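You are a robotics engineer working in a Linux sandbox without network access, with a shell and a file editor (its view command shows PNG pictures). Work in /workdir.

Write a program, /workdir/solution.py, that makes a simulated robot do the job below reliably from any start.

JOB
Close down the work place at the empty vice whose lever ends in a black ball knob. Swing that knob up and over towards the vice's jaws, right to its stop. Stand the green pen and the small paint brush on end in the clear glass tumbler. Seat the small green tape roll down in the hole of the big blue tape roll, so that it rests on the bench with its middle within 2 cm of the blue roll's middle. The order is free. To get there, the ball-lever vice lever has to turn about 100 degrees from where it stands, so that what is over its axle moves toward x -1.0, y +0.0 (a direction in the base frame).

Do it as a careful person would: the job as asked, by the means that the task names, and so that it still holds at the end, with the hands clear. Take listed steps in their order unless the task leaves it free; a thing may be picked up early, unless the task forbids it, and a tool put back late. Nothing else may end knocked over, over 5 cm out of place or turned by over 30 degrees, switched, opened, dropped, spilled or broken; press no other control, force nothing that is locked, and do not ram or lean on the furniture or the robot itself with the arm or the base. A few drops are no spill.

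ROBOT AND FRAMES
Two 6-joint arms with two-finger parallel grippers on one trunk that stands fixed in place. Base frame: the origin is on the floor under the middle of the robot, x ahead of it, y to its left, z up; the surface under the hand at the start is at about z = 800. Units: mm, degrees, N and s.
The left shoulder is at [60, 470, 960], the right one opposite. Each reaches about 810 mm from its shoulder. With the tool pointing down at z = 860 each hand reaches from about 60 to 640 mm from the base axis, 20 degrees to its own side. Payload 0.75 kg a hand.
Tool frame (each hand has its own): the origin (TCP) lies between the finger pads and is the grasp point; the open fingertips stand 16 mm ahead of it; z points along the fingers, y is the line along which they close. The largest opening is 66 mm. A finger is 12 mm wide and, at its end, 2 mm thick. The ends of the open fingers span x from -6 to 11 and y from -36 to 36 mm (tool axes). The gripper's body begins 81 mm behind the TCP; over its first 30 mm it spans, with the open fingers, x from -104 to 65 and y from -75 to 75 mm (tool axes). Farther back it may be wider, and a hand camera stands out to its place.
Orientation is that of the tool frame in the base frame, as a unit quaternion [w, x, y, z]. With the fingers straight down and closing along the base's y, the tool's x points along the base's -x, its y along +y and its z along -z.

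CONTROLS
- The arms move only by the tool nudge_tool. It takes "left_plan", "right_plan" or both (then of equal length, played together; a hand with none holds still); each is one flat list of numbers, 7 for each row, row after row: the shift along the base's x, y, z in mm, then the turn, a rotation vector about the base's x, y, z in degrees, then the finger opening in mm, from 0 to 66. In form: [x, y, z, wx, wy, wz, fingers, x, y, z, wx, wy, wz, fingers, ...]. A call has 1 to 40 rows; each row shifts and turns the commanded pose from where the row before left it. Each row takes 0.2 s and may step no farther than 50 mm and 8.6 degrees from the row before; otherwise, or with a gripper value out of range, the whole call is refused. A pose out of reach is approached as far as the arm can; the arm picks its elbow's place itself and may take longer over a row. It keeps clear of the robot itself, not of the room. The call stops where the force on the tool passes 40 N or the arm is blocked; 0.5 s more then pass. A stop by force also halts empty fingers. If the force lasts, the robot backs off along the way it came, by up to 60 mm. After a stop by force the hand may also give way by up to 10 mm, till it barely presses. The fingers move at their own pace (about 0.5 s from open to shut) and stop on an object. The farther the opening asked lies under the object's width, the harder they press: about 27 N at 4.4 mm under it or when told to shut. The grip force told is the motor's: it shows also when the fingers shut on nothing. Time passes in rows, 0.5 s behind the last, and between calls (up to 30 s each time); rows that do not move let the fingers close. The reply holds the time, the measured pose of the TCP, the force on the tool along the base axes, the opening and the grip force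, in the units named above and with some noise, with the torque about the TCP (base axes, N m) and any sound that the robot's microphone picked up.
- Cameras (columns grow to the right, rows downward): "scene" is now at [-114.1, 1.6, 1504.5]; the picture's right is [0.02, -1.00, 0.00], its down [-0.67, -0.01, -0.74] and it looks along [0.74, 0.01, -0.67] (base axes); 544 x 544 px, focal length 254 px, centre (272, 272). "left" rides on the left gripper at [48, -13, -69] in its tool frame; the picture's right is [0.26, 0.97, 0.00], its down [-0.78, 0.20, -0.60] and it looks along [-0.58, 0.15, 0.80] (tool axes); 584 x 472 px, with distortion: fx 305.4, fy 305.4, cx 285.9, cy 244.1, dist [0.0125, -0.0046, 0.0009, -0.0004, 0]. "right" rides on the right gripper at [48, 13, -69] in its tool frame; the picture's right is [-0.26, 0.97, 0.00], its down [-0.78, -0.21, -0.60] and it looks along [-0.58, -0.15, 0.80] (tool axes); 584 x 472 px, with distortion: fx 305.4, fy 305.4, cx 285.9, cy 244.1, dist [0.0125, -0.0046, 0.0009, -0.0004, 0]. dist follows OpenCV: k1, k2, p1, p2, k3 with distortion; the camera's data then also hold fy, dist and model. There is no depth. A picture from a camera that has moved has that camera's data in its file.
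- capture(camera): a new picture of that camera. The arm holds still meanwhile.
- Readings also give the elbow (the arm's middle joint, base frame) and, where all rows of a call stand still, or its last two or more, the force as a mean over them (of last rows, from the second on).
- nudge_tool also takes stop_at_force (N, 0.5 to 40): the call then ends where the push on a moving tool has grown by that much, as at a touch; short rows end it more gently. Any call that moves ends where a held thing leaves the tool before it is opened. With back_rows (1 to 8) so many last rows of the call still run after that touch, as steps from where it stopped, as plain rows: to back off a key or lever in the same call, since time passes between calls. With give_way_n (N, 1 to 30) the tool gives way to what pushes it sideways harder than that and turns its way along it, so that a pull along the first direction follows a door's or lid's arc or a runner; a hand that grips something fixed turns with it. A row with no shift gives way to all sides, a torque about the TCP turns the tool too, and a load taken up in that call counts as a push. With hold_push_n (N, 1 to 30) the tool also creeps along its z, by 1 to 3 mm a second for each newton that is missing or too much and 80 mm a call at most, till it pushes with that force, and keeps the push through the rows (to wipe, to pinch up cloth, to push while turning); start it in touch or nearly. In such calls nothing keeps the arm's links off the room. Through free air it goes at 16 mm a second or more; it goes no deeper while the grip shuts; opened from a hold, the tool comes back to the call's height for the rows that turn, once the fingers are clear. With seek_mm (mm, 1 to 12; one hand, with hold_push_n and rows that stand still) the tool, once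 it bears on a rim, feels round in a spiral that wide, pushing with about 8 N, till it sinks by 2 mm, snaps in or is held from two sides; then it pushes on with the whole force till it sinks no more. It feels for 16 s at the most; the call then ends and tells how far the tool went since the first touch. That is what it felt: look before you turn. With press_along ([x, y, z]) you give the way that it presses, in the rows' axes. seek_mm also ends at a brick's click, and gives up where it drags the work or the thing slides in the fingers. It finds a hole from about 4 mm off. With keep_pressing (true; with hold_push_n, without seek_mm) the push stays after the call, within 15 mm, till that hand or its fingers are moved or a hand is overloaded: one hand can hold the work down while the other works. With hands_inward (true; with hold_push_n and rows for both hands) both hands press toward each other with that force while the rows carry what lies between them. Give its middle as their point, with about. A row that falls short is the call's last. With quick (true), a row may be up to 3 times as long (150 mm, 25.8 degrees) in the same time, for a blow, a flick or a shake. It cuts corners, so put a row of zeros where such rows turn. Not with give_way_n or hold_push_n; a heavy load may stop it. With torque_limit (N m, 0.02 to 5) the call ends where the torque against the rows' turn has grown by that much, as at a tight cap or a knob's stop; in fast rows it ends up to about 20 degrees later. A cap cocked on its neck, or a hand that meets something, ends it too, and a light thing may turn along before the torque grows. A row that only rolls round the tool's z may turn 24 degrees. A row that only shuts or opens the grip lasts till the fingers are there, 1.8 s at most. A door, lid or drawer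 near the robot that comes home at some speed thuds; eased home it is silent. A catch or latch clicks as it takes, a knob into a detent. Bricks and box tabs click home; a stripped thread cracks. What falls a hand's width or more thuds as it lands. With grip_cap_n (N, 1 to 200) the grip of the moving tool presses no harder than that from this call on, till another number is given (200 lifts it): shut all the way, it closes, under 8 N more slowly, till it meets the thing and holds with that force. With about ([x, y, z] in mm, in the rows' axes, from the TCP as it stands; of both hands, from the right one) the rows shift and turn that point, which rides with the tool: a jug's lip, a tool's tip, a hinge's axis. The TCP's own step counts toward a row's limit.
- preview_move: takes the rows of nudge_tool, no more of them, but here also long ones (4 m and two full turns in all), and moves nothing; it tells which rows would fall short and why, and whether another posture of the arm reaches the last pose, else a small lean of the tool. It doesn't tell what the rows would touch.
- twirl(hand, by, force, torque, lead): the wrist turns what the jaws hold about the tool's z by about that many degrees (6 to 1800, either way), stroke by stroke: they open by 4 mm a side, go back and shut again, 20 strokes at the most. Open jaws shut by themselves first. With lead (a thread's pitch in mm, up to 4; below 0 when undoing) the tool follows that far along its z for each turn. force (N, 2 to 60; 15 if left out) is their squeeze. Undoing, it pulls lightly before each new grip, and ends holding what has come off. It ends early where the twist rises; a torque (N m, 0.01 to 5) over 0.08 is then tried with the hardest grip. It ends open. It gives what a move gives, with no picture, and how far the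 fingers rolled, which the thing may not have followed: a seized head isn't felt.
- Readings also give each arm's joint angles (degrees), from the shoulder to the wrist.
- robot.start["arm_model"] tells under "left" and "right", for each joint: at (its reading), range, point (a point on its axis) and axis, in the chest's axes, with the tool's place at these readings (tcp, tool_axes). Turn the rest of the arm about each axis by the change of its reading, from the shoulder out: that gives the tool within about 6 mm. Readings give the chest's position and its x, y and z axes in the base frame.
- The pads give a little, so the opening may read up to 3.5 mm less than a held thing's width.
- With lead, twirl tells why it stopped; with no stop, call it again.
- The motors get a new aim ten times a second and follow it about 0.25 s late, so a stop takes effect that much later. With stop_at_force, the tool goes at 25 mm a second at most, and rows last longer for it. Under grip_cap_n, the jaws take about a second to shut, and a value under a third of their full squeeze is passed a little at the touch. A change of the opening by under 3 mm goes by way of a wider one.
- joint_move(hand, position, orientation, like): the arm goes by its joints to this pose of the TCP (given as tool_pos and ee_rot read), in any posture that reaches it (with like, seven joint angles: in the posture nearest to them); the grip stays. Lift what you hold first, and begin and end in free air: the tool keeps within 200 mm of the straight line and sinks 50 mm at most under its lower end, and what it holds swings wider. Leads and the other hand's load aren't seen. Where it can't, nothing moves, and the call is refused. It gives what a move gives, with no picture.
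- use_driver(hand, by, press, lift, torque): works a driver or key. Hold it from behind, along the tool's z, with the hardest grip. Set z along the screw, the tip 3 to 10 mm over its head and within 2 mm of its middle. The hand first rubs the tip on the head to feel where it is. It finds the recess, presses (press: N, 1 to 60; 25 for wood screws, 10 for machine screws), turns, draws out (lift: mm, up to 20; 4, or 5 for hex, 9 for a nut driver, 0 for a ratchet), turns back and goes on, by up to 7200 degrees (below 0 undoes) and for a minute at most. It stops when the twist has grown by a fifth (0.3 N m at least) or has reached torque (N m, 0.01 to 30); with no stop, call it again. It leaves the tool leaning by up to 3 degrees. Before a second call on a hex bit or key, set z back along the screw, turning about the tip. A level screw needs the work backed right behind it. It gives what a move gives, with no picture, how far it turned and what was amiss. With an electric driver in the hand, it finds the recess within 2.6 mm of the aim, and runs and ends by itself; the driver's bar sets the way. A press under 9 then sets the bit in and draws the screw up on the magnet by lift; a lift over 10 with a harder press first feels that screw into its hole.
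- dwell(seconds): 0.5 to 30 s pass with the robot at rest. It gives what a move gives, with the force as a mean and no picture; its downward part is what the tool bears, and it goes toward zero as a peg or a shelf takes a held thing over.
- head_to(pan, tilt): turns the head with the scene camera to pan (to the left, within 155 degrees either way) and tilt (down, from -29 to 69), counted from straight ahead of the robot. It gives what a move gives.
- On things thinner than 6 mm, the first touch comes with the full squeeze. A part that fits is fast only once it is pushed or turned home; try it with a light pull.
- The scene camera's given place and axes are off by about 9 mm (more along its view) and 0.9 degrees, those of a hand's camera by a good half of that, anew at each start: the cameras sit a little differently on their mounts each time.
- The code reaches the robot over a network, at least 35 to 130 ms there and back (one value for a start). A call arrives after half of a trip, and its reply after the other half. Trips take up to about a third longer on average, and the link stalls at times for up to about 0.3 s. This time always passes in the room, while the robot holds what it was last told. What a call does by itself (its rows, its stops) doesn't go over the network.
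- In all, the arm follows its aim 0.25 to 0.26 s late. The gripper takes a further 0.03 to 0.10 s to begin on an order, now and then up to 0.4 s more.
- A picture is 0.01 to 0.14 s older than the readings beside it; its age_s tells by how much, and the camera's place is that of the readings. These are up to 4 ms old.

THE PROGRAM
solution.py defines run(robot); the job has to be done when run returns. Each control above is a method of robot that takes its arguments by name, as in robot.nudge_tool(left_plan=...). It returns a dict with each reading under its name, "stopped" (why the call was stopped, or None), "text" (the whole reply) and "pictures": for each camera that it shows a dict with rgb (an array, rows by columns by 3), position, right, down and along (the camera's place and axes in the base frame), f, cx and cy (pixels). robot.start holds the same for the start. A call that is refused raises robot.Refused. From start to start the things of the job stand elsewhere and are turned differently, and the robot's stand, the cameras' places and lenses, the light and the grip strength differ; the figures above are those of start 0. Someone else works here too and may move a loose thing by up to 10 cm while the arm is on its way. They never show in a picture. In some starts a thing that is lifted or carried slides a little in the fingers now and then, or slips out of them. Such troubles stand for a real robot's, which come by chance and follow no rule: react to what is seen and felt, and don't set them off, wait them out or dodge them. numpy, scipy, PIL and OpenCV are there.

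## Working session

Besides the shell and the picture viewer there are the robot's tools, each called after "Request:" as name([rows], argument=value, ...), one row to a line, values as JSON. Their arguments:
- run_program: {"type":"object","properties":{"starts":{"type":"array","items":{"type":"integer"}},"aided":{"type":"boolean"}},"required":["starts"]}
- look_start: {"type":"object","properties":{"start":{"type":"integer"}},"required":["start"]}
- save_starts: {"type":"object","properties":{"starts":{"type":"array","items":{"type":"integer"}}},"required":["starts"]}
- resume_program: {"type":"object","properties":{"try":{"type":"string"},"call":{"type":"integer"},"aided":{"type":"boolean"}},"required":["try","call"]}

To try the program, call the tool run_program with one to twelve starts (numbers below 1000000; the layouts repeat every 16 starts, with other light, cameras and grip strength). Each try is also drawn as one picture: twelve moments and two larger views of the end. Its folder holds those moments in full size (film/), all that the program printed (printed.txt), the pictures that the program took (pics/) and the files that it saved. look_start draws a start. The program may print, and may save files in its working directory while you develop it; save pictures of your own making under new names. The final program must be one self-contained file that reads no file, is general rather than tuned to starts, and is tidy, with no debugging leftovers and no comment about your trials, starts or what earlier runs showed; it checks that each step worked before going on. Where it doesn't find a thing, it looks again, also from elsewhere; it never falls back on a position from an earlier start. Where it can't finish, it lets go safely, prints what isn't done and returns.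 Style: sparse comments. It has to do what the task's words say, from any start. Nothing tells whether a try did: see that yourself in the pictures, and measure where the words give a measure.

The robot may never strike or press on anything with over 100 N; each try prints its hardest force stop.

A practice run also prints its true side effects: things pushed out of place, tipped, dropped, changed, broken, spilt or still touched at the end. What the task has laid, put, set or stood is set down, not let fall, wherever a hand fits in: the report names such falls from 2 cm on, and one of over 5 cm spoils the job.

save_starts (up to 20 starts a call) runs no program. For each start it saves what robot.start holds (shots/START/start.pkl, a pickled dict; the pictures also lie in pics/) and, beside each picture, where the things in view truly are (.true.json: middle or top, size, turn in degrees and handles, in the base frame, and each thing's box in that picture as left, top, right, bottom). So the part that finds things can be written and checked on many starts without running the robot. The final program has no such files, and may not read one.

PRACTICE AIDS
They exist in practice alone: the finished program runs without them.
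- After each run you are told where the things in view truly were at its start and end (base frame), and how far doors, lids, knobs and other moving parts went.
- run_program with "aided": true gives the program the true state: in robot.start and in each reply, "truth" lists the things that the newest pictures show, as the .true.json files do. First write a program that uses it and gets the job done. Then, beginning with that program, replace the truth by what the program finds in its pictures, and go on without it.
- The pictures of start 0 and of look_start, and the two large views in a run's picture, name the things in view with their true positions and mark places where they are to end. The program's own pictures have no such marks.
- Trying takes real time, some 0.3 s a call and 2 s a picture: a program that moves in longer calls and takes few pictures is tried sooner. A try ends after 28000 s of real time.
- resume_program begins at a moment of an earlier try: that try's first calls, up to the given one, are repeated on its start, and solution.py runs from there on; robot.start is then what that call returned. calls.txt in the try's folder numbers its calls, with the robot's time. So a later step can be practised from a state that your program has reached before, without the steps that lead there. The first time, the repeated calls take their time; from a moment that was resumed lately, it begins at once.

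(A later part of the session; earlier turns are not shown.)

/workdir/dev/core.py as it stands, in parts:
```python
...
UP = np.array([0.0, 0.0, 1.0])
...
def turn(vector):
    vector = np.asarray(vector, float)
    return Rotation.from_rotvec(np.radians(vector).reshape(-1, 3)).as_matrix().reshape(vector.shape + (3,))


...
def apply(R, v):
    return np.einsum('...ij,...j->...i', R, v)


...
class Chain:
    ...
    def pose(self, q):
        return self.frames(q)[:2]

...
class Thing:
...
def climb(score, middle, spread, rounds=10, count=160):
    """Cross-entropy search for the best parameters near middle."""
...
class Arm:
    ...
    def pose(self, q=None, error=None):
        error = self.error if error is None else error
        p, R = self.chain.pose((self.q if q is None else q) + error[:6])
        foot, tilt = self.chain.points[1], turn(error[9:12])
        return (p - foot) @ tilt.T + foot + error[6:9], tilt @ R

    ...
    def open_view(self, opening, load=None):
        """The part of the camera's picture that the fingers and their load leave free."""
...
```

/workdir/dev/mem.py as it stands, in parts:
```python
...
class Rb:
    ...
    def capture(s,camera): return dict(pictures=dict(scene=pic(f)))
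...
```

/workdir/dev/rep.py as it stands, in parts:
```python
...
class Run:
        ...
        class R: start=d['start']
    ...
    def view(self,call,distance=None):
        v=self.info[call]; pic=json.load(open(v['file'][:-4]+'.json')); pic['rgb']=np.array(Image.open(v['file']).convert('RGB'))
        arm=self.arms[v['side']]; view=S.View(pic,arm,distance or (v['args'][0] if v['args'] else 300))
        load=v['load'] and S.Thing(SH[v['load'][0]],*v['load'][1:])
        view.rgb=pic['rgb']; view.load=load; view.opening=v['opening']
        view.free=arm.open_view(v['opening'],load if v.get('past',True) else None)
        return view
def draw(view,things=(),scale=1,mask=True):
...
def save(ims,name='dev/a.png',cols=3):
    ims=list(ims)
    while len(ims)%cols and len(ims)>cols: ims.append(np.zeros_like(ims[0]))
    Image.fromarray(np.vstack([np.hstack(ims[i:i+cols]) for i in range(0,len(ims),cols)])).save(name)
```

Request:
run_program(starts=[34,35,37,38,39,40,41,42,43,44,45,49], aided=false)

```text
start 34: the program ran to its end; ended at 400 s after 222 calls; force stops 0; side effects: none; picture: runs/025_start34/film.png
truly, at the start (base frame, mm): ball-lever vice lever middle [620.0, -87.0, 924.0], turned to 100.0 degrees (shut 0.0, open 100.0); green pen middle [403.0, -250.0, 804.0], turned 102.0 degrees; tumbler middle [241.0, -240.0, 846.0], turned 91.0 degrees; paint brush middle [414.0, -374.0, 806.0], turned 171.0 degrees; insulating tape middle [261.0, 201.0, 809.0], turned 39.0 degrees; ball-lever vice jaw middle [432.0, -87.0, 879.0], slid to -12.0 (shut -14.0, open 2.0); bare core middle [512.0, 536.0, 908.0], turned -167.0 degrees; bare core middle [524.0, 439.0, 908.0], turned -104.0 degrees; wound stator middle [514.0, 300.0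, 935.0], turned 179.0 degrees; wound stator middle [471.0, 300.0, 898.0], turned -88.0 degrees; bare core middle [512.0, 537.0, 877.0], turned -110.0 degrees; bare core middle [522.0, 437.0, 877.0], turned -170.0 degrees; wound stator middle [558.0, 300.0, 972.0], turned -92.0 degrees; wound stator middle [427.0, 299.0, 861.0], turned -91.0 degrees; slot tamper middle [388.0, 519.0, 802.0], turned -90.0 degrees; bare core middle [602.0, 520.0, 939.0], turned -115.0 degrees
truly, at the end (base frame, mm): ball-lever vice lever middle [526.0, -87.0, 925.0], turned to -6.0 degrees (shut 0.0, open 100.0); green pen middle [257.0, -261.0, 873.0], turned -169.0 degrees; tumbler middle [241.0, -240.0, 846.0], turned 91.0 degrees; paint brush middle [260.0, -240.0, 876.0], turned 178.0 degrees; insulating tape middle [269.0, -9.0, 809.0], turned -9.0 degrees; bare core middle [512.0, 536.0, 908.0], turned -167.0 degrees; bare core middle [524.0, 439.0, 908.0], turned -104.0 degrees; slot tamper middle [388.0, 519.0, 802.0], turned -90.0 degrees; wound stator middle [471.0, 300.0, 898.0], turned -88.0 degrees; bare core middle [512.0, 537.0, 877.0], turned -110.0 degrees; wound stator middle [514.0, 300.0, 935.0], turned 179.0 degrees; wound stator middle [427.0, 299.0, 861.0], turned -91.0 degrees; bare core middle [522.0, 437.0, 877.0], turned -170.0 degrees; wound stator middle [558.0, 300.0, 972.0], turned -92.0 degrees; wound stator middle [383.0, 299.0, 824.0], turned -90.0 degrees; insulation slip middle [411.0, 386.0, 800.0], turned -155.0 degrees
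truly, parts that move: ball-lever vice lever turns from 0 (shut) to 100 (open) degrees: 100 at the start, -6 to 100 on the way, -6 at the end; ball-lever vice jaw slides from -14 (shut) to 2 (open) mm: -12 at the start, -12 to 0.7 on the way, 0.7 at the end; red-grip vice lever turns from 0 (shut) to 100 (open) degrees: -0.8 at the start, -0.8 to -0.8 on the way, -0.8 at the end; spray trigger turns from 0 (shut) to 20 (open) degrees: -0 at the start, -0 to -0 on the way, -0 at the end; red-grip vice jaw slides from -14 (shut) to 2 (open) mm: 0.1 at the start, 0.1 to 0.1 on the way, 0.1 at the end
The work place is closed down.

start 35: the program ran to its end; ended at 436 s after 248 calls; force stops 0; side effects: none; picture: runs/025_start35/film.png
truly, at the start (base frame, mm): ball-lever vice lever middle [620.0, 113.0, 924.0], turned to 100.0 degrees (shut 0.0, open 100.0); green pen middle [419.0, -120.0, 804.0], turned 29.0 degrees; tumbler middle [294.0, -99.0, 846.0], turned 12.0 degrees; paint brush middle [271.0, -269.0, 806.0], turned 73.0 degrees; insulating tape middle [254.0, 438.0, 809.0], turned -168.0 degrees; slotted stator middle [391.0, -610.0, 908.0], turned -117.0 degrees; ball-lever vice jaw middle [433.0, 113.0, 879.0], slid to -12.0 (shut -14.0, open 2.0); masking tape middle [261.0, 236.0, 812.0], turned 180.0 degrees; insulation slip middle [394.0, 165.0, 800.0], turned 170.0 degrees; slotted stator middle [395.0, -610.0, 836.0], turned -170.0 degrees; wound stator middle [478.0, 408.0, 898.0], turned -179.0 degrees; wound stator middle [522.0, 409.0, 935.0], turned 91.0 degrees; wound stator middle [434.0, 409.0, 861.0], turned 179.0 degrees; wound stator middle [566.0, 408.0, 972.0], turned -90.0 degrees; wound stator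 middle [390.0, 408.0, 824.0], turned -89.0 degrees; wound stator middle [522.0, 409.0, 861.0], turned 178.0 degrees
truly, at the end (base frame, mm): ball-lever vice lever middle [526.0, 113.0, 925.0], turned to -6.0 degrees (shut 0.0, open 100.0); green pen middle [320.0, -88.0, 876.0], turned -38.0 degrees; tumbler middle [294.0, -99.0, 846.0], turned 12.0 degrees; paint brush middle [312.0, -107.0, 876.0], turned 158.0 degrees; insulating tape middle [259.0, 234.0, 809.0], turned 177.0 degrees; slotted stator middle [391.0, -610.0, 908.0], turned -117.0 degrees; wound stator middle [471.0, 500.0, 898.0], turned -88.0 degrees; wound stator middle [514.0, 500.0, 935.0], turned 179.0 degrees; wound stator middle [427.0, 499.0, 861.0], turned -91.0 degrees; wound stator middle [478.0, 408.0, 898.0], turned -179.0 degrees; wound stator middle [434.0, 409.0, 861.0], turned 179.0 degrees; wound stator middle [522.0, 409.0, 935.0], turned 91.0 degrees; wound stator middle [558.0, 500.0, 972.0], turned -92.0 degrees; wound stator middle [383.0, 500.0, 824.0], turned -90.0 degrees; wound stator middle [390.0, 408.0, 824.0], turned -89.0 degrees; wound stator middle [566.0, 408.0, 972.0], turned -90.0 degrees
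truly, parts that move: ball-lever vice lever turns from 0 (shut) to 100 (open) degrees: 100 at the start, -6 to 100 on the way, -6 at the end; ball-lever vice jaw slides from -14 (shut) to 2 (open) mm: -12 at the start, -12 to 0.7 on the way, 0.7 at the end; spray trigger turns from 0 (shut) to 20 (open) degrees: -0 at the start, -0 to -0 on the way, -0 at the end
the brush has moved
The work place is closed down.

start 37: the program ran to its end; ended at 468 s after 258 calls; force stops 0; side effects: none; picture: runs/025_start37/film.png
truly, at the start (base frame, mm): ball-lever vice lever middle [620.0, -87.0, 924.0], turned to 100.0 degrees (shut 0.0, open 100.0); green pen middle [400.0, -229.0, 804.0], turned -71.0 degrees; tumbler middle [278.0, -183.0, 846.0], turned 166.0 degrees; paint brush middle [331.0, -391.0, 806.0], turned 71.0 degrees; insulating tape middle [240.0, 210.0, 809.0], turned -143.0 degrees; bare core middle [512.0, 536.0, 908.0], turned -167.0 degrees; bare core middle [524.0, 439.0, 908.0], turned -104.0 degrees; ball-lever vice jaw middle [432.0, -87.0, 879.0], slid to -12.0 (shut -14.0, open 2.0); wound stator middle [514.0, 300.0, 935.0], turned 179.0 degrees; wound stator middle [471.0, 300.0, 898.0], turned -88.0 degrees; bare core middle [512.0, 537.0, 877.0], turned -110.0 degrees; bare core middle [522.0, 437.0, 877.0], turned -170.0 degrees; wound stator middle [558.0, 300.0, 972.0], turned -92.0 degrees; wound stator middle [427.0, 299.0, 861.0], turned -91.0 degrees; slot tamper middle [388.0, 519.0, 802.0], turned -90.0 degrees; bare core middle [602.0, 520.0, 939.0], turned -115.0 degrees
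truly, at the end (base frame, mm): ball-lever vice lever middle [526.0, -87.0, 925.0], turned to -6.0 degrees (shut 0.0, open 100.0); green pen middle [308.0, -192.0, 878.0], turned 49.0 degrees; tumbler middle [279.0, -185.0, 846.0], turned 167.0 degrees; paint brush middle [297.0, -177.0, 876.0], turned -157.0 degrees; insulating tape middle [413.0, 30.0, 809.0], turned -84.0 degrees; bare core middle [512.0, 536.0, 908.0], turned -167.0 degrees; bare core middle [524.0, 439.0, 908.0], turned -104.0 degrees; slot tamper middle [388.0, 519.0, 802.0], turned -90.0 degrees; bare core middle [512.0, 537.0, 877.0], turned -110.0 degrees; wound stator middle [471.0, 300.0, 898.0], turned -88.0 degrees; wound stator middle [514.0, 300.0, 935.0], turned 179.0 degrees; bare core middle [522.0, 437.0, 877.0], turned -170.0 degrees; wound stator middle [427.0, 299.0, 861.0], turned -91.0 degrees; wound stator middle [558.0, 300.0, 972.0], turned -92.0 degrees; insulation slip middle [411.0, 386.0, 800.0], turned -155.0 degrees; wound stator middle [383.0, 299.0, 824.0], turned -90.0 degrees
truly, parts that move: ball-lever vice lever turns from 0 (shut) to 100 (open) degrees: 100 at the start, -6 to 100 on the way, -6 at the end; ball-lever vice jaw slides from -14 (shut) to 2 (open) mm: -12 at the start, -12 to 0.7 on the way, 0.7 at the end; red-grip vice lever turns from 0 (shut) to 100 (open) degrees: -0.8 at the start, -0.8 to -0.8 on the way, -0.8 at the end; spray trigger turns from 0 (shut) to 20 (open) degrees: -0 at the start, -0 to -0 on the way, -0 at the end
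the right arm stopped: stopped in row 9 (right hand): the held thing left the tool; the commanded pose is now the measured one
The work place is closed down.

start 38: the program ran to its end; ended at 419 s after 236 calls; force stops 0; side effects: none; picture: runs/025_start38/film.png
truly, at the start (base frame, mm): ball-lever vice lever middle [620.0, 113.0, 924.0], turned to 100.0 degrees (shut 0.0, open 100.0); green pen middle [456.0, -143.0, 804.0], turned -69.0 degrees; tumbler middle [294.0, -15.0, 846.0], turned 39.0 degrees; paint brush middle [296.0, -332.0, 806.0], turned -66.0 degrees; insulating tape middle [249.0, 363.0, 809.0], turned -179.0 degrees; ball-lever vice jaw middle [433.0, 113.0, 879.0], slid to -12.0 (shut -14.0, open 2.0); masking tape middle [343.0, 250.0, 812.0], turned -180.0 degrees; insulation slip middle [394.0, 165.0, 800.0], turned 170.0 degrees; wound stator middle [478.0, 408.0, 898.0], turned -179.0 degrees; wound stator middle [522.0, 409.0, 935.0], turned 91.0 degrees; wound stator middle [434.0, 409.0, 861.0], turned 179.0 degrees; wound stator middle [566.0, 408.0, 972.0], turned -90.0 degrees; wound stator middle [390.0, 408.0, 824.0], turned -89.0 degrees; wound stator middle [522.0, 409.0, 861.0], turned 178.0 degrees; wound stator middle [566.0, 407.0, 898.0], turned 90.0 degrees; insulation slip middle [509.0, -36.0, 800.0], turned 160.0 degrees
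truly, at the end (base frame, mm): ball-lever vice lever middle [526.0, 113.0, 925.0], turned to -6.0 degrees (shut 0.0, open 100.0); green pen middle [292.0, 0.0, 867.0], turned -76.0 degrees; tumbler middle [288.0, -12.0, 846.0], turned 43.0 degrees; paint brush middle [265.0, 3.0, 889.0], turned -33.0 degrees; insulating tape middle [343.0, 248.0, 809.0], turned -166.0 degrees; slotted stator middle [391.0, -610.0, 908.0], turned -117.0 degrees; wound stator middle [471.0, 500.0, 898.0], turned -88.0 degrees; wound stator middle [514.0, 500.0, 935.0], turned 179.0 degrees; wound stator middle [427.0, 499.0, 861.0], turned -91.0 degrees; wound stator middle [478.0, 408.0, 898.0], turned -179.0 degrees; wound stator middle [434.0, 409.0, 861.0], turned 179.0 degrees; wound stator middle [522.0, 409.0, 935.0], turned 91.0 degrees; wound stator middle [558.0, 500.0, 972.0], turned -92.0 degrees; wound stator middle [383.0, 500.0, 824.0], turned -90.0 degrees; wound stator middle [390.0, 408.0, 824.0], turned -89.0 degrees; wound stator middle [566.0, 408.0, 972.0], turned -90.0 degrees
truly, parts that move: ball-lever vice lever turns from 0 (shut) to 100 (open) degrees: 100 at the start, -6 to 100 on the way, -6 at the end; ball-lever vice jaw slides from -14 (shut) to 2 (open) mm: -12 at the start, -12 to 0.7 on the way, 0.7 at the end; spray trigger turns from 0 (shut) to 20 (open) degrees: -0 at the start, -0 to -0 on the way, -0 at the end
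the pen has moved
The work place is closed down.

start 39: the program ran to its end; ended at 430 s after 224 calls; force stops 0; side effects: none; picture: runs/025_start39/film.png
truly, at the start (base frame, mm): ball-lever vice lever middle [620.0, 113.0, 924.0], turned to 100.0 degrees (shut 0.0, open 100.0); green pen middle [371.0, -144.0, 804.0], turned -15.0 degrees; tumbler middle [419.0, -40.0, 846.0], turned -33.0 degrees; paint brush middle [285.0, -234.0, 806.0], turned 23.0 degrees; insulating tape middle [257.0, 450.0, 809.0], turned -171.0 degrees; ball-lever vice jaw middle [433.0, 113.0, 879.0], slid to -12.0 (shut -14.0, open 2.0); masking tape middle [329.0, 255.0, 812.0], turned -180.0 degrees; insulation slip middle [394.0, 165.0, 800.0], turned 170.0 degrees; wound stator middle [478.0, 408.0, 898.0], turned -179.0 degrees; wound stator middle [522.0, 409.0, 935.0], turned 91.0 degrees; wound stator middle [434.0, 409.0, 861.0], turned 179.0 degrees; wound stator middle [566.0, 408.0, 972.0], turned -90.0 degrees; wound stator middle [390.0, 408.0, 824.0], turned -89.0 degrees; insulation slip middle [509.0, -36.0, 800.0], turned 160.0 degrees; wound stator middle [522.0, 409.0, 861.0], turned 178.0 degrees; wound stator middle [566.0, 407.0, 898.0], turned 90.0 degrees
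truly, at the end (base frame, mm): ball-lever vice lever middle [526.0, 113.0, 925.0], turned to -6.0 degrees (shut 0.0, open 100.0); green pen middle [393.0, -28.0, 875.0], turned -92.0 degrees; tumbler middle [419.0, -40.0, 846.0], turned -33.0 degrees; paint brush middle [413.0, -22.0, 876.0], turned -69.0 degrees; insulating tape middle [327.0, 255.0, 809.0], turned -169.0 degrees; slotted stator middle [391.0, -610.0, 908.0], turned -117.0 degrees; wound stator middle [471.0, 500.0, 898.0], turned -88.0 degrees; wound stator middle [514.0, 500.0, 935.0], turned 179.0 degrees; wound stator middle [427.0, 499.0, 861.0], turned -91.0 degrees; wound stator middle [478.0, 408.0, 898.0], turned -179.0 degrees; wound stator middle [434.0, 409.0, 861.0], turned 179.0 degrees; wound stator middle [522.0, 409.0, 935.0], turned 91.0 degrees; wound stator middle [558.0, 500.0, 972.0], turned -92.0 degrees; wound stator middle [383.0, 500.0, 824.0], turned -90.0 degrees; wound stator middle [390.0, 408.0, 824.0], turned -89.0 degrees; wound stator middle [566.0, 408.0, 972.0], turned -90.0 degrees
truly, parts that move: ball-lever vice lever turns from 0 (shut) to 100 (open) degrees: 100 at the start, -6 to 100 on the way, -6 at the end; ball-lever vice jaw slides from -14 (shut) to 2 (open) mm: -12 at the start, -12 to 0.7 on the way, 0.7 at the end; spray trigger turns from 0 (shut) to 20 (open) degrees: -0 at the start, -0 to -0 on the way, -0 at the end
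The work place is closed down.

start 40: the program ran to its end; ended at 468 s after 265 calls; force stops 0; side effects: none; picture: runs/025_start40/film.png
truly, at the start (base frame, mm): ball-lever vice lever middle [620.0, 113.0, 924.0], turned to 100.0 degrees (shut 0.0, open 100.0); green pen middle [420.0, -131.0, 804.0], turned -92.0 degrees; tumbler middle [305.0, 39.0, 846.0], turned -109.0 degrees; paint brush middle [323.0, -364.0, 806.0], turned 173.0 degrees; insulating tape middle [247.0, 363.0, 809.0], turned 53.0 degrees; ball-lever vice jaw middle [433.0, 113.0, 879.0], slid to -12.0 (shut -14.0, open 2.0); masking tape middle [389.0, 253.0, 812.0], turned 180.0 degrees; insulation slip middle [394.0, 165.0, 800.0], turned 170.0 degrees; wound stator middle [478.0, 408.0, 898.0], turned -179.0 degrees; wound stator middle [522.0, 408.0, 935.0], turned 91.0 degrees; wound stator middle [434.0, 409.0, 861.0], turned 179.0 degrees; wound stator middle [566.0, 408.0, 972.0], turned -90.0 degrees; wound stator middle [390.0, 408.0, 824.0], turned -89.0 degrees; insulation slip middle [509.0, -36.0, 800.0], turned 160.0 degrees; wound stator middle [522.0, 408.0, 861.0], turned 178.0 degrees; wound stator middle [566.0, 407.0, 898.0], turned 89.0 degrees
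truly, at the end (base frame, mm): ball-lever vice lever middle [526.0, 113.0, 925.0], turned to -6.0 degrees (shut 0.0, open 100.0); green pen middle [279.0, 34.0, 873.0], turned -53.0 degrees; tumbler middle [305.0, 39.0, 846.0], turned -109.0 degrees; paint brush middle [291.0, 52.0, 876.0], turned -40.0 degrees; insulating tape middle [387.0, 250.0, 809.0], turned 65.0 degrees; slotted stator middle [391.0, -610.0, 908.0], turned -117.0 degrees; wound stator middle [471.0, 500.0, 898.0], turned -88.0 degrees; wound stator middle [514.0, 500.0, 935.0], turned 179.0 degrees; wound stator middle [427.0, 499.0, 861.0], turned -91.0 degrees; wound stator middle [478.0, 408.0, 898.0], turned -179.0 degrees; wound stator middle [434.0, 409.0, 861.0], turned 179.0 degrees; wound stator middle [522.0, 408.0, 935.0], turned 91.0 degrees; wound stator middle [558.0, 500.0, 972.0], turned -92.0 degrees; wound stator middle [383.0, 499.0, 824.0], turned -90.0 degrees; wound stator middle [390.0, 408.0, 824.0], turned -89.0 degrees; wound stator middle [566.0, 408.0, 972.0], turned -90.0 degrees
truly, parts that move: ball-lever vice lever turns from 0 (shut) to 100 (open) degrees: 100 at the start, -6 to 100 on the way, -6 at the end; ball-lever vice jaw slides from -14 (shut) to 2 (open) mm: -12 at the start, -12 to 0.7 on the way, 0.7 at the end; spray trigger turns from 0 (shut) to 20 (open) degrees: -0 at the start, -0 to -0 on the way, -0 at the end; red-grip vice lever turns from 0 (shut) to 100 (open) degrees: -0.8 at the start, -0.8 to -0.8 on the way, -0.8 at the end
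the green roll has moved
The work place is closed down.

start 41: the program ran to its end; ended at 410 s after 227 calls; force stops 0; side effects: none; picture: runs/025_start41/film.png
truly, at the start (base frame, mm): ball-lever vice lever middle [620.0, 213.0, 924.0], turned to 100.0 degrees (shut 0.0, open 100.0); green pen middle [351.0, -97.0, 804.0], turned 11.0 degrees; tumbler middle [412.0, 28.0, 846.0], turned 86.0 degrees; paint brush middle [388.0, -240.0, 806.0], turned -61.0 degrees; insulating tape middle [259.0, 446.0, 809.0], turned 97.0 degrees; slotted stator middle [391.0, -510.0, 908.0], turned -117.0 degrees; ball-lever vice jaw middle [433.0, 213.0, 879.0], slid to -12.0 (shut -14.0, open 2.0); slotted stator middle [395.0, -510.0, 836.0], turned -170.0 degrees; insulation slip middle [394.0, 265.0, 800.0], turned 170.0 degrees; masking tape middle [406.0, 349.0, 812.0], turned -180.0 degrees; wound stator middle [478.0, 508.0, 898.0], turned -179.0 degrees; wound stator middle [522.0, 509.0, 935.0], turned 91.0 degrees; wound stator middle [434.0, 509.0, 861.0], turned 179.0 degrees; wound stator middle [566.0, 508.0, 972.0], turned -90.0 degrees
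truly, at the end (base frame, mm): ball-lever vice lever middle [526.0, 213.0, 925.0], turned to -6.0 degrees (shut 0.0, open 100.0); green pen middle [388.0, 42.0, 874.0], turned -96.0 degrees; tumbler middle [412.0, 28.0, 846.0], turned 86.0 degrees; paint brush middle [409.0, 47.0, 876.0], turned -78.0 degrees; insulating tape middle [405.0, 345.0, 809.0], turned 114.0 degrees; slotted stator middle [391.0, -510.0, 908.0], turned -117.0 degrees; wound stator middle [478.0, 508.0, 898.0], turned -179.0 degrees; wound stator middle [434.0, 509.0, 861.0], turned 179.0 degrees; wound stator middle [522.0, 509.0, 935.0], turned 91.0 degrees; slotted stator middle [395.0, -510.0, 836.0], turned -170.0 degrees; wound stator middle [471.0, 600.0, 898.0], turned -88.0 degrees; wound stator middle [390.0, 508.0, 824.0], turned -89.0 degrees; wound stator middle [566.0, 508.0, 972.0], turned -90.0 degrees; wound stator middle [514.0, 600.0, 935.0], turned 179.0 degrees; wound stator middle [427.0, 599.0, 861.0], turned -91.0 degrees; wound stator middle [558.0, 600.0, 972.0], turned -92.0 degrees
truly, parts that move: ball-lever vice lever turns from 0 (shut) to 100 (open) degrees: 100 at the start, -6 to 100 on the way, -6 at the end; ball-lever vice jaw slides from -14 (shut) to 2 (open) mm: -12 at the start, -12 to 0.7 on the way, 0.7 at the end; spray trigger turns from 0 (shut) to 20 (open) degrees: -0 at the start, -0 to -0 on the way, -0 at the end; red-grip vice lever turns from 0 (shut) to 100 (open) degrees: -0.8 at the start, -0.8 to -0.8 on the way, -0.8 at the end
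The work place is closed down.

start 42: the program ran to its end; ended at 423 s after 226 calls; force stops 0; side effects: none; picture: runs/025_start42/film.png
truly, at the start (base frame, mm): ball-lever vice lever middle [620.0, -87.0, 924.0], turned to 100.0 degrees (shut 0.0, open 100.0); green pen middle [416.0, -280.0, 804.0], turned 133.0 degrees; tumbler middle [306.0, -276.0, 846.0], turned -8.0 degrees; paint brush middle [305.0, -470.0, 806.0], turned 170.0 degrees; insulating tape middle [242.0, 296.0, 809.0], turned -101.0 degrees; ball-lever vice jaw middle [432.0, -87.0, 879.0], slid to -12.0 (shut -14.0, open 2.0); bare core middle [512.0, 536.0, 908.0], turned -167.0 degrees; bare core middle [524.0, 439.0, 908.0], turned -104.0 degrees; wound stator middle [514.0, 300.0, 935.0], turned 179.0 degrees; wound stator middle [471.0, 300.0, 898.0], turned -88.0 degrees; bare core middle [512.0, 537.0, 877.0], turned -110.0 degrees; bare core middle [522.0, 437.0, 877.0], turned -170.0 degrees; wound stator middle [558.0, 300.0, 972.0], turned -92.0 degrees; wound stator middle [427.0, 299.0, 861.0], turned -91.0 degrees; slot tamper middle [388.0, 519.0, 802.0], turned -90.0 degrees; bare core middle [602.0, 520.0, 939.0], turned -115.0 degrees
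truly, at the end (base frame, mm): ball-lever vice lever middle [526.0, -87.0, 926.0], turned to -5.8 degrees (shut 0.0, open 100.0); green pen middle [322.0, -299.0, 874.0], turned -169.0 degrees; tumbler middle [306.0, -276.0, 846.0], turned -8.0 degrees; paint brush middle [325.0, -279.0, 876.0], turned 170.0 degrees; insulating tape middle [399.0, 51.0, 809.0], turned -59.0 degrees; bare core middle [512.0, 536.0, 908.0], turned -167.0 degrees; bare core middle [524.0, 439.0, 908.0], turned -104.0 degrees; slot tamper middle [388.0, 519.0, 802.0], turned -90.0 degrees; wound stator middle [471.0, 300.0, 898.0], turned -88.0 degrees; bare core middle [512.0, 537.0, 877.0], turned -110.0 degrees; wound stator middle [514.0, 300.0, 935.0], turned 179.0 degrees; wound stator middle [427.0, 299.0, 861.0], turned -91.0 degrees; bare core middle [522.0, 437.0, 877.0], turned -170.0 degrees; wound stator middle [558.0, 300.0, 972.0], turned -92.0 degrees; wound stator middle [383.0, 299.0, 824.0], turned -90.0 degrees; insulation slip middle [411.0, 386.0, 800.0], turned -155.0 degrees
truly, parts that move: ball-lever vice lever turns from 0 (shut) to 100 (open) degrees: 100 at the start, -5.8 to 100 on the way, -5.8 at the end; ball-lever vice jaw slides from -14 (shut) to 2 (open) mm: -12 at the start, -12 to 0.7 on the way, 0.7 at the end; spray trigger turns from 0 (shut) to 20 (open) degrees: -0 at the start, -0 to -0 on the way, -0 at the end; red-grip vice lever turns from 0 (shut) to 100 (open) degrees: -0.8 at the start, -0.8 to -0.8 on the way, -0.8 at the end; red-grip vice jaw slides from -14 (shut) to 2 (open) mm: 0.1 at the start, 0.1 to 0.1 on the way, 0.1 at the end
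The work place is closed down.

start 43: the program ran to its end; ended at 414 s after 229 calls; force stops 0; side effects: none; picture: runs/025_start43/film.png
truly, at the start (base frame, mm): ball-lever vice lever middle [620.0, -87.0, 924.0], turned to 100.0 degrees (shut 0.0, open 100.0); green pen middle [270.0, -371.0, 804.0], turned -4.0 degrees; tumbler middle [336.0, -168.0, 846.0], turned 65.0 degrees; paint brush middle [334.0, -474.0, 806.0], turned 168.0 degrees; insulating tape middle [283.0, 206.0, 809.0], turned -172.0 degrees; bare core middle [511.0, 536.0, 908.0], turned -167.0 degrees; bare core middle [524.0, 439.0, 908.0], turned -104.0 degrees; ball-lever vice jaw middle [433.0, -87.0, 879.0], slid to -12.0 (shut -14.0, open 2.0); wound stator middle [514.0, 300.0, 935.0], turned 179.0 degrees; wound stator middle [471.0, 300.0, 898.0], turned -88.0 degrees; bare core middle [511.0, 537.0, 877.0], turned -110.0 degrees; bare core middle [522.0, 438.0, 877.0], turned -170.0 degrees; wound stator middle [558.0, 300.0, 972.0], turned -92.0 degrees; wound stator middle [427.0, 299.0, 861.0], turned -91.0 degrees; slot tamper middle [387.0, 519.0, 802.0], turned -90.0 degrees; bare core middle [601.0, 520.0, 939.0], turned -115.0 degrees
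truly, at the end (base frame, mm): ball-lever vice lever middle [526.0, -87.0, 925.0], turned to -6.0 degrees (shut 0.0, open 100.0); green pen middle [310.0, -169.0, 872.0], turned -61.0 degrees; tumbler middle [336.0, -168.0, 846.0], turned 65.0 degrees; paint brush middle [324.0, -153.0, 876.0], turned -48.0 degrees; insulating tape middle [345.0, 48.0, 809.0], turned -143.0 degrees; bare core middle [511.0, 536.0, 908.0], turned -167.0 degrees; bare core middle [524.0, 439.0, 908.0], turned -104.0 degrees; slot tamper middle [387.0, 519.0, 802.0], turned -90.0 degrees; bare core middle [511.0, 537.0, 877.0], turned -110.0 degrees; wound stator middle [471.0, 300.0, 898.0], turned -88.0 degrees; wound stator middle [514.0, 300.0, 935.0], turned 179.0 degrees; wound stator middle [427.0, 299.0, 861.0], turned -91.0 degrees; bare core middle [522.0, 438.0, 877.0], turned -170.0 degrees; insulation slip middle [411.0, 387.0, 800.0], turned -155.0 degrees; wound stator middle [383.0, 300.0, 824.0], turned -90.0 degrees; wound stator middle [558.0, 300.0, 972.0], turned -92.0 degrees
truly, parts that move: ball-lever vice lever turns from 0 (shut) to 100 (open) degrees: 100 at the start, -6 to 100 on the way, -6 at the end; ball-lever vice jaw slides from -14 (shut) to 2 (open) mm: -12 at the start, -12 to 0.7 on the way, 0.7 at the end; red-grip vice lever turns from 0 (shut) to 100 (open) degrees: -0.8 at the start, -0.8 to -0.8 on the way, -0.8 at the end; red-grip vice jaw slides from -14 (shut) to 2 (open) mm: 0.1 at the start, 0.1 to 0.1 on the way, 0.1 at the end; spray trigger turns from 0 (shut) to 20 (open) degrees: -0 at the start, -0 to -0 on the way, -0 at the end
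The work place is closed down.

start 44: the program ran to its end; ended at 684 s after 390 calls; force stops 0; side effects: tumbler tipped; tumbler was pushed out of place; picture: runs/025_start44/film.png
truly, at the start (base frame, mm): ball-lever vice lever middle [620.0, -87.0, 924.0], turned to 100.0 degrees (shut 0.0, open 100.0); green pen middle [391.0, -452.0, 804.0], turned 61.0 degrees; tumbler middle [366.0, -154.0, 846.0], turned 136.0 degrees; paint brush middle [280.0, -450.0, 806.0], turned -108.0 degrees; insulating tape middle [283.0, 254.0, 809.0], turned -99.0 degrees; bare core middle [511.0, 536.0, 908.0], turned -167.0 degrees; bare core middle [524.0, 439.0, 908.0], turned -104.0 degrees; wound stator middle [514.0, 300.0, 935.0], turned 179.0 degrees; wound stator middle [471.0, 300.0, 898.0], turned -88.0 degrees; bare core middle [511.0, 537.0, 877.0], turned -110.0 degrees; ball-lever vice jaw middle [433.0, -87.0, 879.0], slid to -12.0 (shut -14.0, open 2.0); bare core middle [522.0, 438.0, 877.0], turned -170.0 degrees; wound stator middle [558.0, 300.0, 972.0], turned -92.0 degrees; wound stator middle [427.0, 299.0, 861.0], turned -91.0 degrees; slot tamper middle [387.0, 519.0, 802.0], turned -90.0 degrees; bare core middle [601.0, 520.0, 939.0], turned -115.0 degrees
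truly, at the end (base frame, mm): ball-lever vice lever middle [527.0, -87.0, 927.0], turned to -4.0 degrees (shut 0.0, open 100.0); green pen middle [390.0, -453.0, 804.0], turned 62.0 degrees; tumbler middle [341.0, -137.0, 856.0], turned 140.0 degrees; paint brush middle [317.0, -128.0, 902.0], turned 146.0 degrees; insulating tape middle [432.0, 59.0, 809.0], turned -39.0 degrees; bare core middle [511.0, 536.0, 908.0], turned -167.0 degrees; bare core middle [524.0, 439.0, 908.0], turned -104.0 degrees; wound stator middle [471.0, 300.0, 898.0], turned -88.0 degrees; slot tamper middle [387.0, 519.0, 802.0], turned -90.0 degrees; bare core middle [511.0, 537.0, 877.0], turned -110.0 degrees; wound stator middle [514.0, 300.0, 935.0], turned 179.0 degrees; wound stator middle [427.0, 299.0, 861.0], turned -91.0 degrees; bare core middle [522.0, 438.0, 877.0], turned -170.0 degrees; wound stator middle [558.0, 300.0, 972.0], turned -92.0 degrees; wound stator middle [383.0, 300.0, 824.0], turned -90.0 degrees; insulation slip middle [411.0, 387.0, 800.0], turned -155.0 degrees
truly, parts that move: ball-lever vice lever turns from 0 (shut) to 100 (open) degrees: 100 at the start, -4 to 100 on the way, -4 at the end; ball-lever vice jaw slides from -14 (shut) to 2 (open) mm: -12 at the start, -12 to 0.5 on the way, 0.5 at the end; spray trigger turns from 0 (shut) to 20 (open) degrees: -0 at the start, -0 to -0 on the way, -0 at the end; red-grip vice lever turns from 0 (shut) to 100 (open) degrees: -0.8 at the start, -0.8 to -0.8 on the way, -0.8 at the end; red-grip vice jaw slides from -14 (shut) to 2 (open) mm: 0.1 at the start, 0.1 to 0.1 on the way, 0.1 at the end
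the green roll has moved
the tumbler is not where it seemed to be
the tumbler is not where it seemed to be
no place to see the tumbler from
no place to see the tumbler from
no place to see the tumbler from
no place to see the tumbler from
no place to see the tumbler from
no place to see the tumbler from
no place to see the tumbler from
no place to see the tumbler from
the pen had to be laid elsewhere for a better hold
no place to see the tumbler from
no place to see the tumbler from
no place to see the tumbler from
no place to see the tumbler from
no place to see the tumbler from
no place to see the tumbler from
no place to see the tumbler from
no place to see the tumbler from
no place to see the tumbler from
no place to see the tumbler from
no place to see the tumbler from
no place to see the tumbler from
no place to see the tumbler from
no place to see the tumbler from
no place to see the tumbler from
no place to see the tumbler from
no place to see the tumbler from
no place to see the tumbler from
no place to see the tumbler from
no place to see the tumbler from
no place to see the tumbler from
no place to see the tumbler from
no place to see the tumbler from
no place to see the tumbler from
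no place to see the tumbler from
no place to see the tumbler from
no place to see the tumbler from
no place to see the tumbler from
no place to see the tumbler from
Not done: the brush into the tumbler; the pen into the tumbler

start 45: the program ran to its end; ended at 428 s after 242 calls; force stops 0; side effects: none; picture: runs/025_start45/film.png
truly, at the start (base frame, mm): ball-lever vice lever middle [620.0, 113.0, 924.0], turned to 100.0 degrees (shut 0.0, open 100.0); green pen middle [289.0, -111.0, 804.0], turned -81.0 degrees; tumbler middle [414.0, 29.0, 846.0], turned -130.0 degrees; paint brush middle [422.0, -227.0, 806.0], turned -33.0 degrees; insulating tape middle [234.0, 350.0, 809.0], turned 96.0 degrees; slotted stator middle [391.0, -610.0, 908.0], turned -117.0 degrees; ball-lever vice jaw middle [433.0, 113.0, 879.0], slid to -12.0 (shut -14.0, open 2.0); masking tape middle [294.0, 257.0, 812.0], turned -180.0 degrees; slotted stator middle [395.0, -610.0, 836.0], turned -170.0 degrees; insulation slip middle [394.0, 165.0, 800.0], turned 170.0 degrees; wound stator middle [478.0, 408.0, 898.0], turned -179.0 degrees; wound stator middle [522.0, 409.0, 935.0], turned 91.0 degrees; wound stator middle [434.0, 409.0, 861.0], turned 179.0 degrees; wound stator middle [566.0, 408.0, 972.0], turned -90.0 degrees; wound stator middle [390.0, 408.0, 824.0], turned -89.0 degrees; wound stator middle [522.0, 409.0, 861.0], turned 178.0 degrees
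truly, at the end (base frame, mm): ball-lever vice lever middle [528.0, 113.0, 927.0], turned to -3.5 degrees (shut 0.0, open 100.0); green pen middle [426.0, 52.0, 873.0], turned -53.0 degrees; tumbler middle [414.0, 29.0, 846.0], turned -130.0 degrees; paint brush middle [406.0, 46.0, 876.0], turned -64.0 degrees; insulating tape middle [292.0, 255.0, 809.0], turned 94.0 degrees; slotted stator middle [391.0, -610.0, 908.0], turned -117.0 degrees; wound stator middle [471.0, 500.0, 898.0], turned -88.0 degrees; wound stator middle [514.0, 500.0, 935.0], turned 179.0 degrees; wound stator middle [427.0, 499.0, 861.0], turned -91.0 degrees; wound stator middle [478.0, 408.0, 898.0], turned -179.0 degrees; wound stator middle [434.0, 409.0, 861.0], turned 179.0 degrees; wound stator middle [522.0, 409.0, 935.0], turned 91.0 degrees; wound stator middle [558.0, 500.0, 972.0], turned -92.0 degrees; wound stator middle [383.0, 500.0, 824.0], turned -90.0 degrees; wound stator middle [390.0, 408.0, 824.0], turned -89.0 degrees; wound stator middle [566.0, 408.0, 972.0], turned -90.0 degrees
truly, parts that move: ball-lever vice lever turns from 0 (shut) to 100 (open) degrees: 100 at the start, -3.5 to 100 on the way, -3.5 at the end; ball-lever vice jaw slides from -14 (shut) to 2 (open) mm: -12 at the start, -12 to 0.4 on the way, 0.4 at the end; red-grip vice lever turns from 0 (shut) to 100 (open) degrees: -0.8 at the start, -0.8 to -0.8 on the way, -0.8 at the end; spray trigger turns from 0 (shut) to 20 (open) degrees: -0 at the start, -0 to -0 on the way, -0 at the end
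the brush has moved
The work place is closed down.

start 49: the program ran to its end; ended at 424 s after 237 calls; force stops 1, the hardest at 40 N; side effects: none; picture: runs/025_start49/film.png
truly, at the start (base frame, mm): ball-lever vice lever middle [620.0, 113.0, 924.0], turned to 100.0 degrees (shut 0.0, open 100.0); green pen middle [414.0, -138.0, 804.0], turned -136.0 degrees; tumbler middle [295.0, -107.0, 846.0], turned 64.0 degrees; paint brush middle [357.0, -306.0, 806.0], turned 27.0 degrees; insulating tape middle [300.0, 316.0, 809.0], turned 7.0 degrees; ball-lever vice jaw middle [433.0, 113.0, 879.0], slid to -12.0 (shut -14.0, open 2.0); masking tape middle [283.0, 203.0, 812.0], turned -180.0 degrees; insulation slip middle [394.0, 165.0, 800.0], turned 170.0 degrees; wound stator middle [522.0, 409.0, 935.0], turned 91.0 degrees; wound stator middle [478.0, 408.0, 898.0], turned -179.0 degrees; wound stator middle [566.0, 408.0, 972.0], turned -90.0 degrees; wound stator middle [434.0, 409.0, 861.0], turned 179.0 degrees; wound stator middle [390.0, 408.0, 824.0], turned -89.0 degrees; wound stator middle [566.0, 407.0, 898.0], turned 90.0 degrees; wound stator middle [522.0, 409.0, 861.0], turned 178.0 degrees; insulation slip middle [509.0, -36.0, 800.0], turned 160.0 degrees
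truly, at the end (base frame, mm): ball-lever vice lever middle [526.0, 113.0, 925.0], turned to -6.0 degrees (shut 0.0, open 100.0); tumbler middle [295.0, -107.0, 846.0], turned 64.0 degrees; paint brush middle [278.0, -99.0, 876.0], turned -23.0 degrees; insulating tape middle [286.0, 201.0, 809.0], turned -40.0 degrees; slotted stator middle [391.0, -610.0, 908.0], turned -117.0 degrees; wound stator middle [471.0, 500.0, 898.0], turned -88.0 degrees; wound stator middle [514.0, 500.0, 935.0], turned 179.0 degrees; wound stator middle [427.0, 499.0, 861.0], turned -91.0 degrees; wound stator middle [478.0, 408.0, 898.0], turned -179.0 degrees; wound stator middle [434.0, 409.0, 861.0], turned 179.0 degrees; wound stator middle [522.0, 409.0, 935.0], turned 91.0 degrees; wound stator middle [558.0, 500.0, 972.0], turned -92.0 degrees; wound stator middle [383.0, 500.0, 824.0], turned -90.0 degrees; wound stator middle [390.0, 408.0, 824.0], turned -89.0 degrees; wound stator middle [566.0, 408.0, 972.0], turned -90.0 degrees; slotted stator middle [395.0, -610.0, 836.0], turned -170.0 degrees
truly, parts that move: ball-lever vice lever turns from 0 (shut) to 100 (open) degrees: 100 at the start, -6 to 100 on the way, -6 at the end; ball-lever vice jaw slides from -14 (shut) to 2 (open) mm: -12 at the start, -12 to 0.7 on the way, 0.7 at the end; red-grip vice lever turns from 0 (shut) to 100 (open) degrees: -0.8 at the start, -0.8 to -0.8 on the way, -0.8 at the end; spray trigger turns from 0 (shut) to 20 (open) degrees: -0 at the start, -0 to -0 on the way, -0 at the end
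the left arm stopped: stopped in row 16 (left hand): the force on the tool passed its limit at 40 N (the readings are from after the stop); the commanded pose is now the measured one
The work place is closed down.
```

```bash
cd /workdir; f=runs/025_start44/dbg.txt; n=$(grep -n "is_put (green" $f | head -1 | cut -d: -f1); grep "^ 53" $f | cut -c1-90; sed -n "$((n+1)),$((n+46))p" $f | sed 's/ dq \[[^]]*\]//' | cut -c1-125
```

```text
 53 search  -> <green roll [285.7 251.4 816.9] ax[100   0   0] s0.91>
 53 search  -> <blue roll [432.8  57.5 820.5] ax[100   0   0] s0.71>
 53 search  -> <tumbler [ 362.7 -157.4  889.2] ax[100   0   0] s0.67>
 53 search  -> <brush [ 280.3 -427.7  804.6] ax[-32 -95   0] s0.81>
 53 search  -> <pen [ 380.3 -460.6  802.3] ax[50 86  0] s0.91>
 53 search  -> <ball knob [ 730.6  -95.6 1005.3] ax[100   0   0] s0.61>
 53 picking  -> (left [290.  274.9 825.9] # 0.00)
 97 picking  -> (right [ 282.8 -421.1  816.7] # 102.00)
 98   move l [ 264.  477. 1150.] err [-0.8  1.1 -0.8] F [ 9 -1  7] o 65.9 t 176.7
 99   move r [ 318. -127.  977.] err [-0.9 -1.   1.1] F [ -8 -11  -1] o 65.9 t 181.1
101   move r [ 362. -161.  989.] err [-1.5  0.3 -0.5] F [14 12  1] o 65.9 t 183.4
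103   move r [ 366. -159.  990.] err [-0.6 -0.2 -0.5] F [-9 -8 -1] o 65.9 t 186.7
104 search  -> <tumbler [ 362.1 -156.1  894.8] ax[100   0   0] s0.68>
105   move r [ 257. -470.  943.] err [0.8 0.4 1.4] F [13  3  2] o 65.9 t 192.0
107   move r [ 239. -413.  881.] err [ 0.8 -1.9 -0.3] F [2 0 6] o 65.9 t 194.4
109   move r [ 301. -427.  888.] err [ 0.4  0.5 -0.4] F [-11  -4   0] o 65.9 t 196.9
110 search  -> <brush [ 281.3 -425.8  808.1] ax[-32 -95   0] s0.88>
110 picking  -> (right [ 283.4 -419.7  816.7] # 102.00)
111   move r [ 285. -417.  858.] err [1.7 2.4 1.1] F [11  6 -4] o 44.0 t 200.0
112   move r [ 284. -419.  856.] err [ 0.6  0.2 -0.5] F [0 0 5] o 44.0 t 201.4
113 confirm  -> <brush [ 281.2 -425.3  808.1] ax[-32 -95   0] s0.84>
114   move r [ 284. -419.  824.] err [ 0.5 -0.1  0. ] F [3 1 7] o 44.0 t 203.3
115   move r [ 284. -419.  818.] err [0.5 0.2 1. ] F [ 4  3 11] o 44.0 t 204.7
116   squeeze (0,) o 15.7 gf 32.4 shift [-0.9  0.2  0.1]
117   move r [ 283. -417.  857.] err [ 0.5  1.3 -0.8] F [  0   0 -12] o 15.7 t 208.3
118 check_load  -> <brush [ 3.2 -0.3  9.9] ax[91 -3 41] s0.74>
118 pick (brush) -> right
119   move r [ 288. -206.  960.] err [ 0.  -1.7 -0. ] F [  1   0 -10] o 15.7 t 212.2
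120 confirm  -> <tumbler [ 360.6 -156.7  894.8] ax[100   0   0] s0.65>
121   move r [ 344. -147. 1032.] err [-1.3  0.2 -3.5] F [-18 -10  -4] o 15.7 t 215.4
122 check_load  -> <brush [4.2 0.1 8.7] ax[99  1 14] s0.52>
123   move r [ 344. -147. 1034.] err [-1.8 -0.3 -0.3] F [1 2 4] o 15.7 t 217.3
124   move r [ 347. -145. 1005.] err [ 0.4  1.6 17.4] F [ 0 -2 20] o 15.7 t 219.2
125   move r [ 343. -144.  971.] err [-0.8  1.4 -5.9] F [-3 -1  5] o 15.5 t 221.2
126   move r [ 343. -145.  944.] err [-0.7  0.9 -0.5] F [0 1 7] o 15.3 t 222.8
127   move r [ 344. -146.  945.] err [-0.3  0.   0.4] F [17 11 -6] o 15.3 t 224.2
128   move r [ 344. -147.  926.] err [-0.3 -1.4  2. ] F [-2 -1 10] o 15.3 t 225.9
129   move r [ 345. -145.  926.] err [1.  0.9 2.2] F [-6 -4  8] o 15.3 t 227.3
129 carried  -> <brush [ 339.5 -141.7  919.4] ax[ 20 -11 -97] s1.00>
130   squeeze (29.3,) o 29.3 gf 0.4 shift [ 0.3 -0.2 -0.9]
131   move r [ 389. -174.  942.] err [-0.1 -2.7 -3.2] F [-20  -8   2] o 29.3 t 231.0
131 let_go (right 14 (0 55)) -> None
131 place (right) -> None
132   move r [ 331. -194.  981.] err [ 0.6 -1.1 -1.1] F [-3 -2  2] o 65.9 t 234.6
134   move r [ 368. -159.  991.] err [ 1.5 -1.8 -2. ] F [-13 -14  -5] o 65.9 t 236.6
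136   move r [ 328. -128.  981.] err [ 0.2 -0.6 -1.1] F [11 17  3] o 65.9 t 239.3
137 search  -> <tumbler [ 316.  -128.7  892.1] ax[100   0   0] s0.07>
138   move r [ 293. -189. 1079.] err [-0.6  0.8  1.4] F [-1  0 -8] o 65.9 t 242.3
140   move r [ 398. -187. 1084.] err [-1.5 -1.1 -2.3] F [-15 -13 -11] o 65.9 t 244.6
142   move r [ 259.  -72. 1063.] err [ 0.5  0.2 -0.3] F [ 4 20  6] o 65.9 t 247.8
143 search  -> <tumbler [ 307.1 -125.1  890.7] ax[100   0   0] s0.21>
144   move r [ 223.  -62. 1003.] err [-0.2  0.6 -2.6] F [1 4 6] o 65.9 t 251.1
146   move r [ 246. -172.  954.] err [0.9 1.8 1.6] F [-1 -3  4] o 65.9 t 253.6
```

```bash
cd /workdir && cat > dev/t16.py <<'EOF'
from rep import *
from core import *
r=Run('025_start44'); ims=[]
for c in (118,122):
    v=r.view(c); arm=r.arms['right']; p,R=arm.pose(v.q); l=v.load; v.free=arm.open_view(v.opening)
    ims.append(draw(v,[Thing(l.shape,p+R@l.p,R@l.R)],mask=False))
    out=[]
    for off in range(-30,31,6):
        def score(t):
            Q=turn([0,off,0])@turn(t[:,3:]*np.cross([0,1,0],l.R[:,0])); w=apply(Q,l.p-11*UP)+11*UP+t[:,:3]
            return l.shape.score([v],p+w@R.T,R@Q@l.R)-0.004*np.square(t/[4,.5,2,2]).sum(1)
        b,val=climb(score,np.zeros(4),[4,1,2,2],12); a=turn([0,off,0])@l.R[:,0]; out.append('%.0f:%.2f'%(np.degrees(np.arctan2(a[2],a[0])),val))
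    print(c,*out)
save(ims)
EOF
export OMP_NUM_THREADS=1; python3 dev/t16.py; cat > solution.py <<'EOF'
def run(robot):
    r = robot.capture(camera='right')
    for t in (robot.start.get('truth') or []) + (r.get('truth') or []):
        if t['name'] in ('paint brush', 'tumbler'): print(t['name'], t['centre'], t.get('tilt'), t.get('yaw'), t.get('foot_top_z'))
EOF
```

```text
118 54:0.42 48:0.46 42:0.53 36:0.69 30:0.73 24:0.75 18:0.75 12:0.74 6:0.72 0:0.69 -6:0.62
122 54:0.33 48:0.29 42:0.32 36:0.41 30:0.45 24:0.45 18:0.56 12:0.60 6:0.62 0:0.60 -6:0.55
```

View /workdir/dev/a.png

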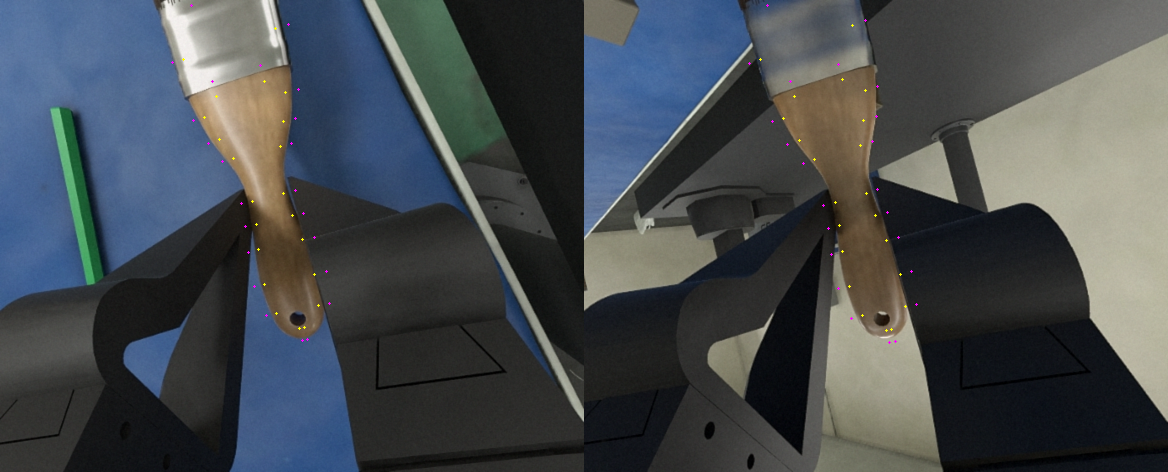

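Request:
resume_program(try="025_start44", call=121, aided=true)

```text
start 44: the program ran to its end; ended at 215 s after 1 calls; force stops 0; side effects: brush is still touched; picture: runs/026_start44/film.png
truly, at the start (base frame, mm): ball-lever vice lever middle [620.0, -87.0, 924.0], turned to 100.0 degrees (shut 0.0, open 100.0); green pen middle [391.0, -452.0, 804.0], turned 61.0 degrees; tumbler middle [366.0, -154.0, 846.0], turned 136.0 degrees; paint brush middle [280.0, -450.0, 806.0], turned -108.0 degrees; insulating tape middle [283.0, 254.0, 809.0], turned -99.0 degrees; bare core middle [511.0, 536.0, 908.0], turned -167.0 degrees; bare core middle [524.0, 439.0, 908.0], turned -104.0 degrees; wound stator middle [514.0, 300.0, 935.0], turned 179.0 degrees; wound stator middle [471.0, 300.0, 898.0], turned -88.0 degrees; bare core middle [511.0, 537.0, 877.0], turned -110.0 degrees; ball-lever vice jaw middle [433.0, -87.0, 879.0], slid to -12.0 (shut -14.0, open 2.0); bare core middle [522.0, 438.0, 877.0], turned -170.0 degrees; wound stator middle [558.0, 300.0, 972.0], turned -92.0 degrees; wound stator middle [427.0, 299.0, 861.0], turned -91.0 degrees; slot tamper middle [387.0, 519.0, 802.0], turned -90.0 degrees; bare core middle [601.0, 520.0, 939.0], turned -115.0 degrees
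truly, at the end (base frame, mm): ball-lever vice lever middle [620.0, -87.0, 924.0], turned to 100.0 degrees (shut 0.0, open 100.0); green pen middle [391.0, -452.0, 804.0], turned 61.0 degrees; tumbler middle [366.0, -154.0, 846.0], turned 136.0 degrees; paint brush middle [346.0, -144.0, 994.0], turned -38.0 degrees; insulating tape middle [432.0, 59.0, 809.0], turned -39.0 degrees; ball-lever vice jaw middle [433.0, -87.0, 879.0], slid to -12.0 (shut -14.0, open 2.0); insulation slip middle [394.0, -35.0, 800.0], turned 170.0 degrees; insulation slip middle [509.0, -236.0, 800.0], turned 160.0 degrees; masking tape middle [432.0, 66.0, 812.0], turned 179.0 degrees; bare core middle [511.0, 536.0, 908.0], turned -167.0 degrees; insulation slip middle [543.0, -339.0, 800.0], turned -160.0 degrees; bare core middle [524.0, 439.0, 908.0], turned -104.0 degrees; slot tamper middle [387.0, 519.0, 802.0], turned -90.0 degrees; wound stator middle [471.0, 300.0, 898.0], turned -88.0 degrees; bare core middle [511.0, 537.0, 877.0], turned -110.0 degrees; wound stator middle [427.0, 299.0, 861.0], turned -91.0 degrees
truly, parts that move: ball-lever vice lever turns from 0 (shut) to 100 (open) degrees: 100 at the start, 100 to 100 on the way, 100 at the end; ball-lever vice jaw slides from -14 (shut) to 2 (open) mm: -12 at the start, -12 to -12 on the way, -12 at the end
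tumbler [366.0, -154.0, 846.0] 0 136.0 [800.0, 892.0]
paint brush [346.0, -144.0, 994.0] 77 -38.0 [917.0, 1071.0]
tumbler [366.0, -154.0, 846.0] 0 136.0 [800.0, 892.0]
paint brush [346.0, -144.0, 994.0] 77 -38.0 [917.0, 1071.0]
```

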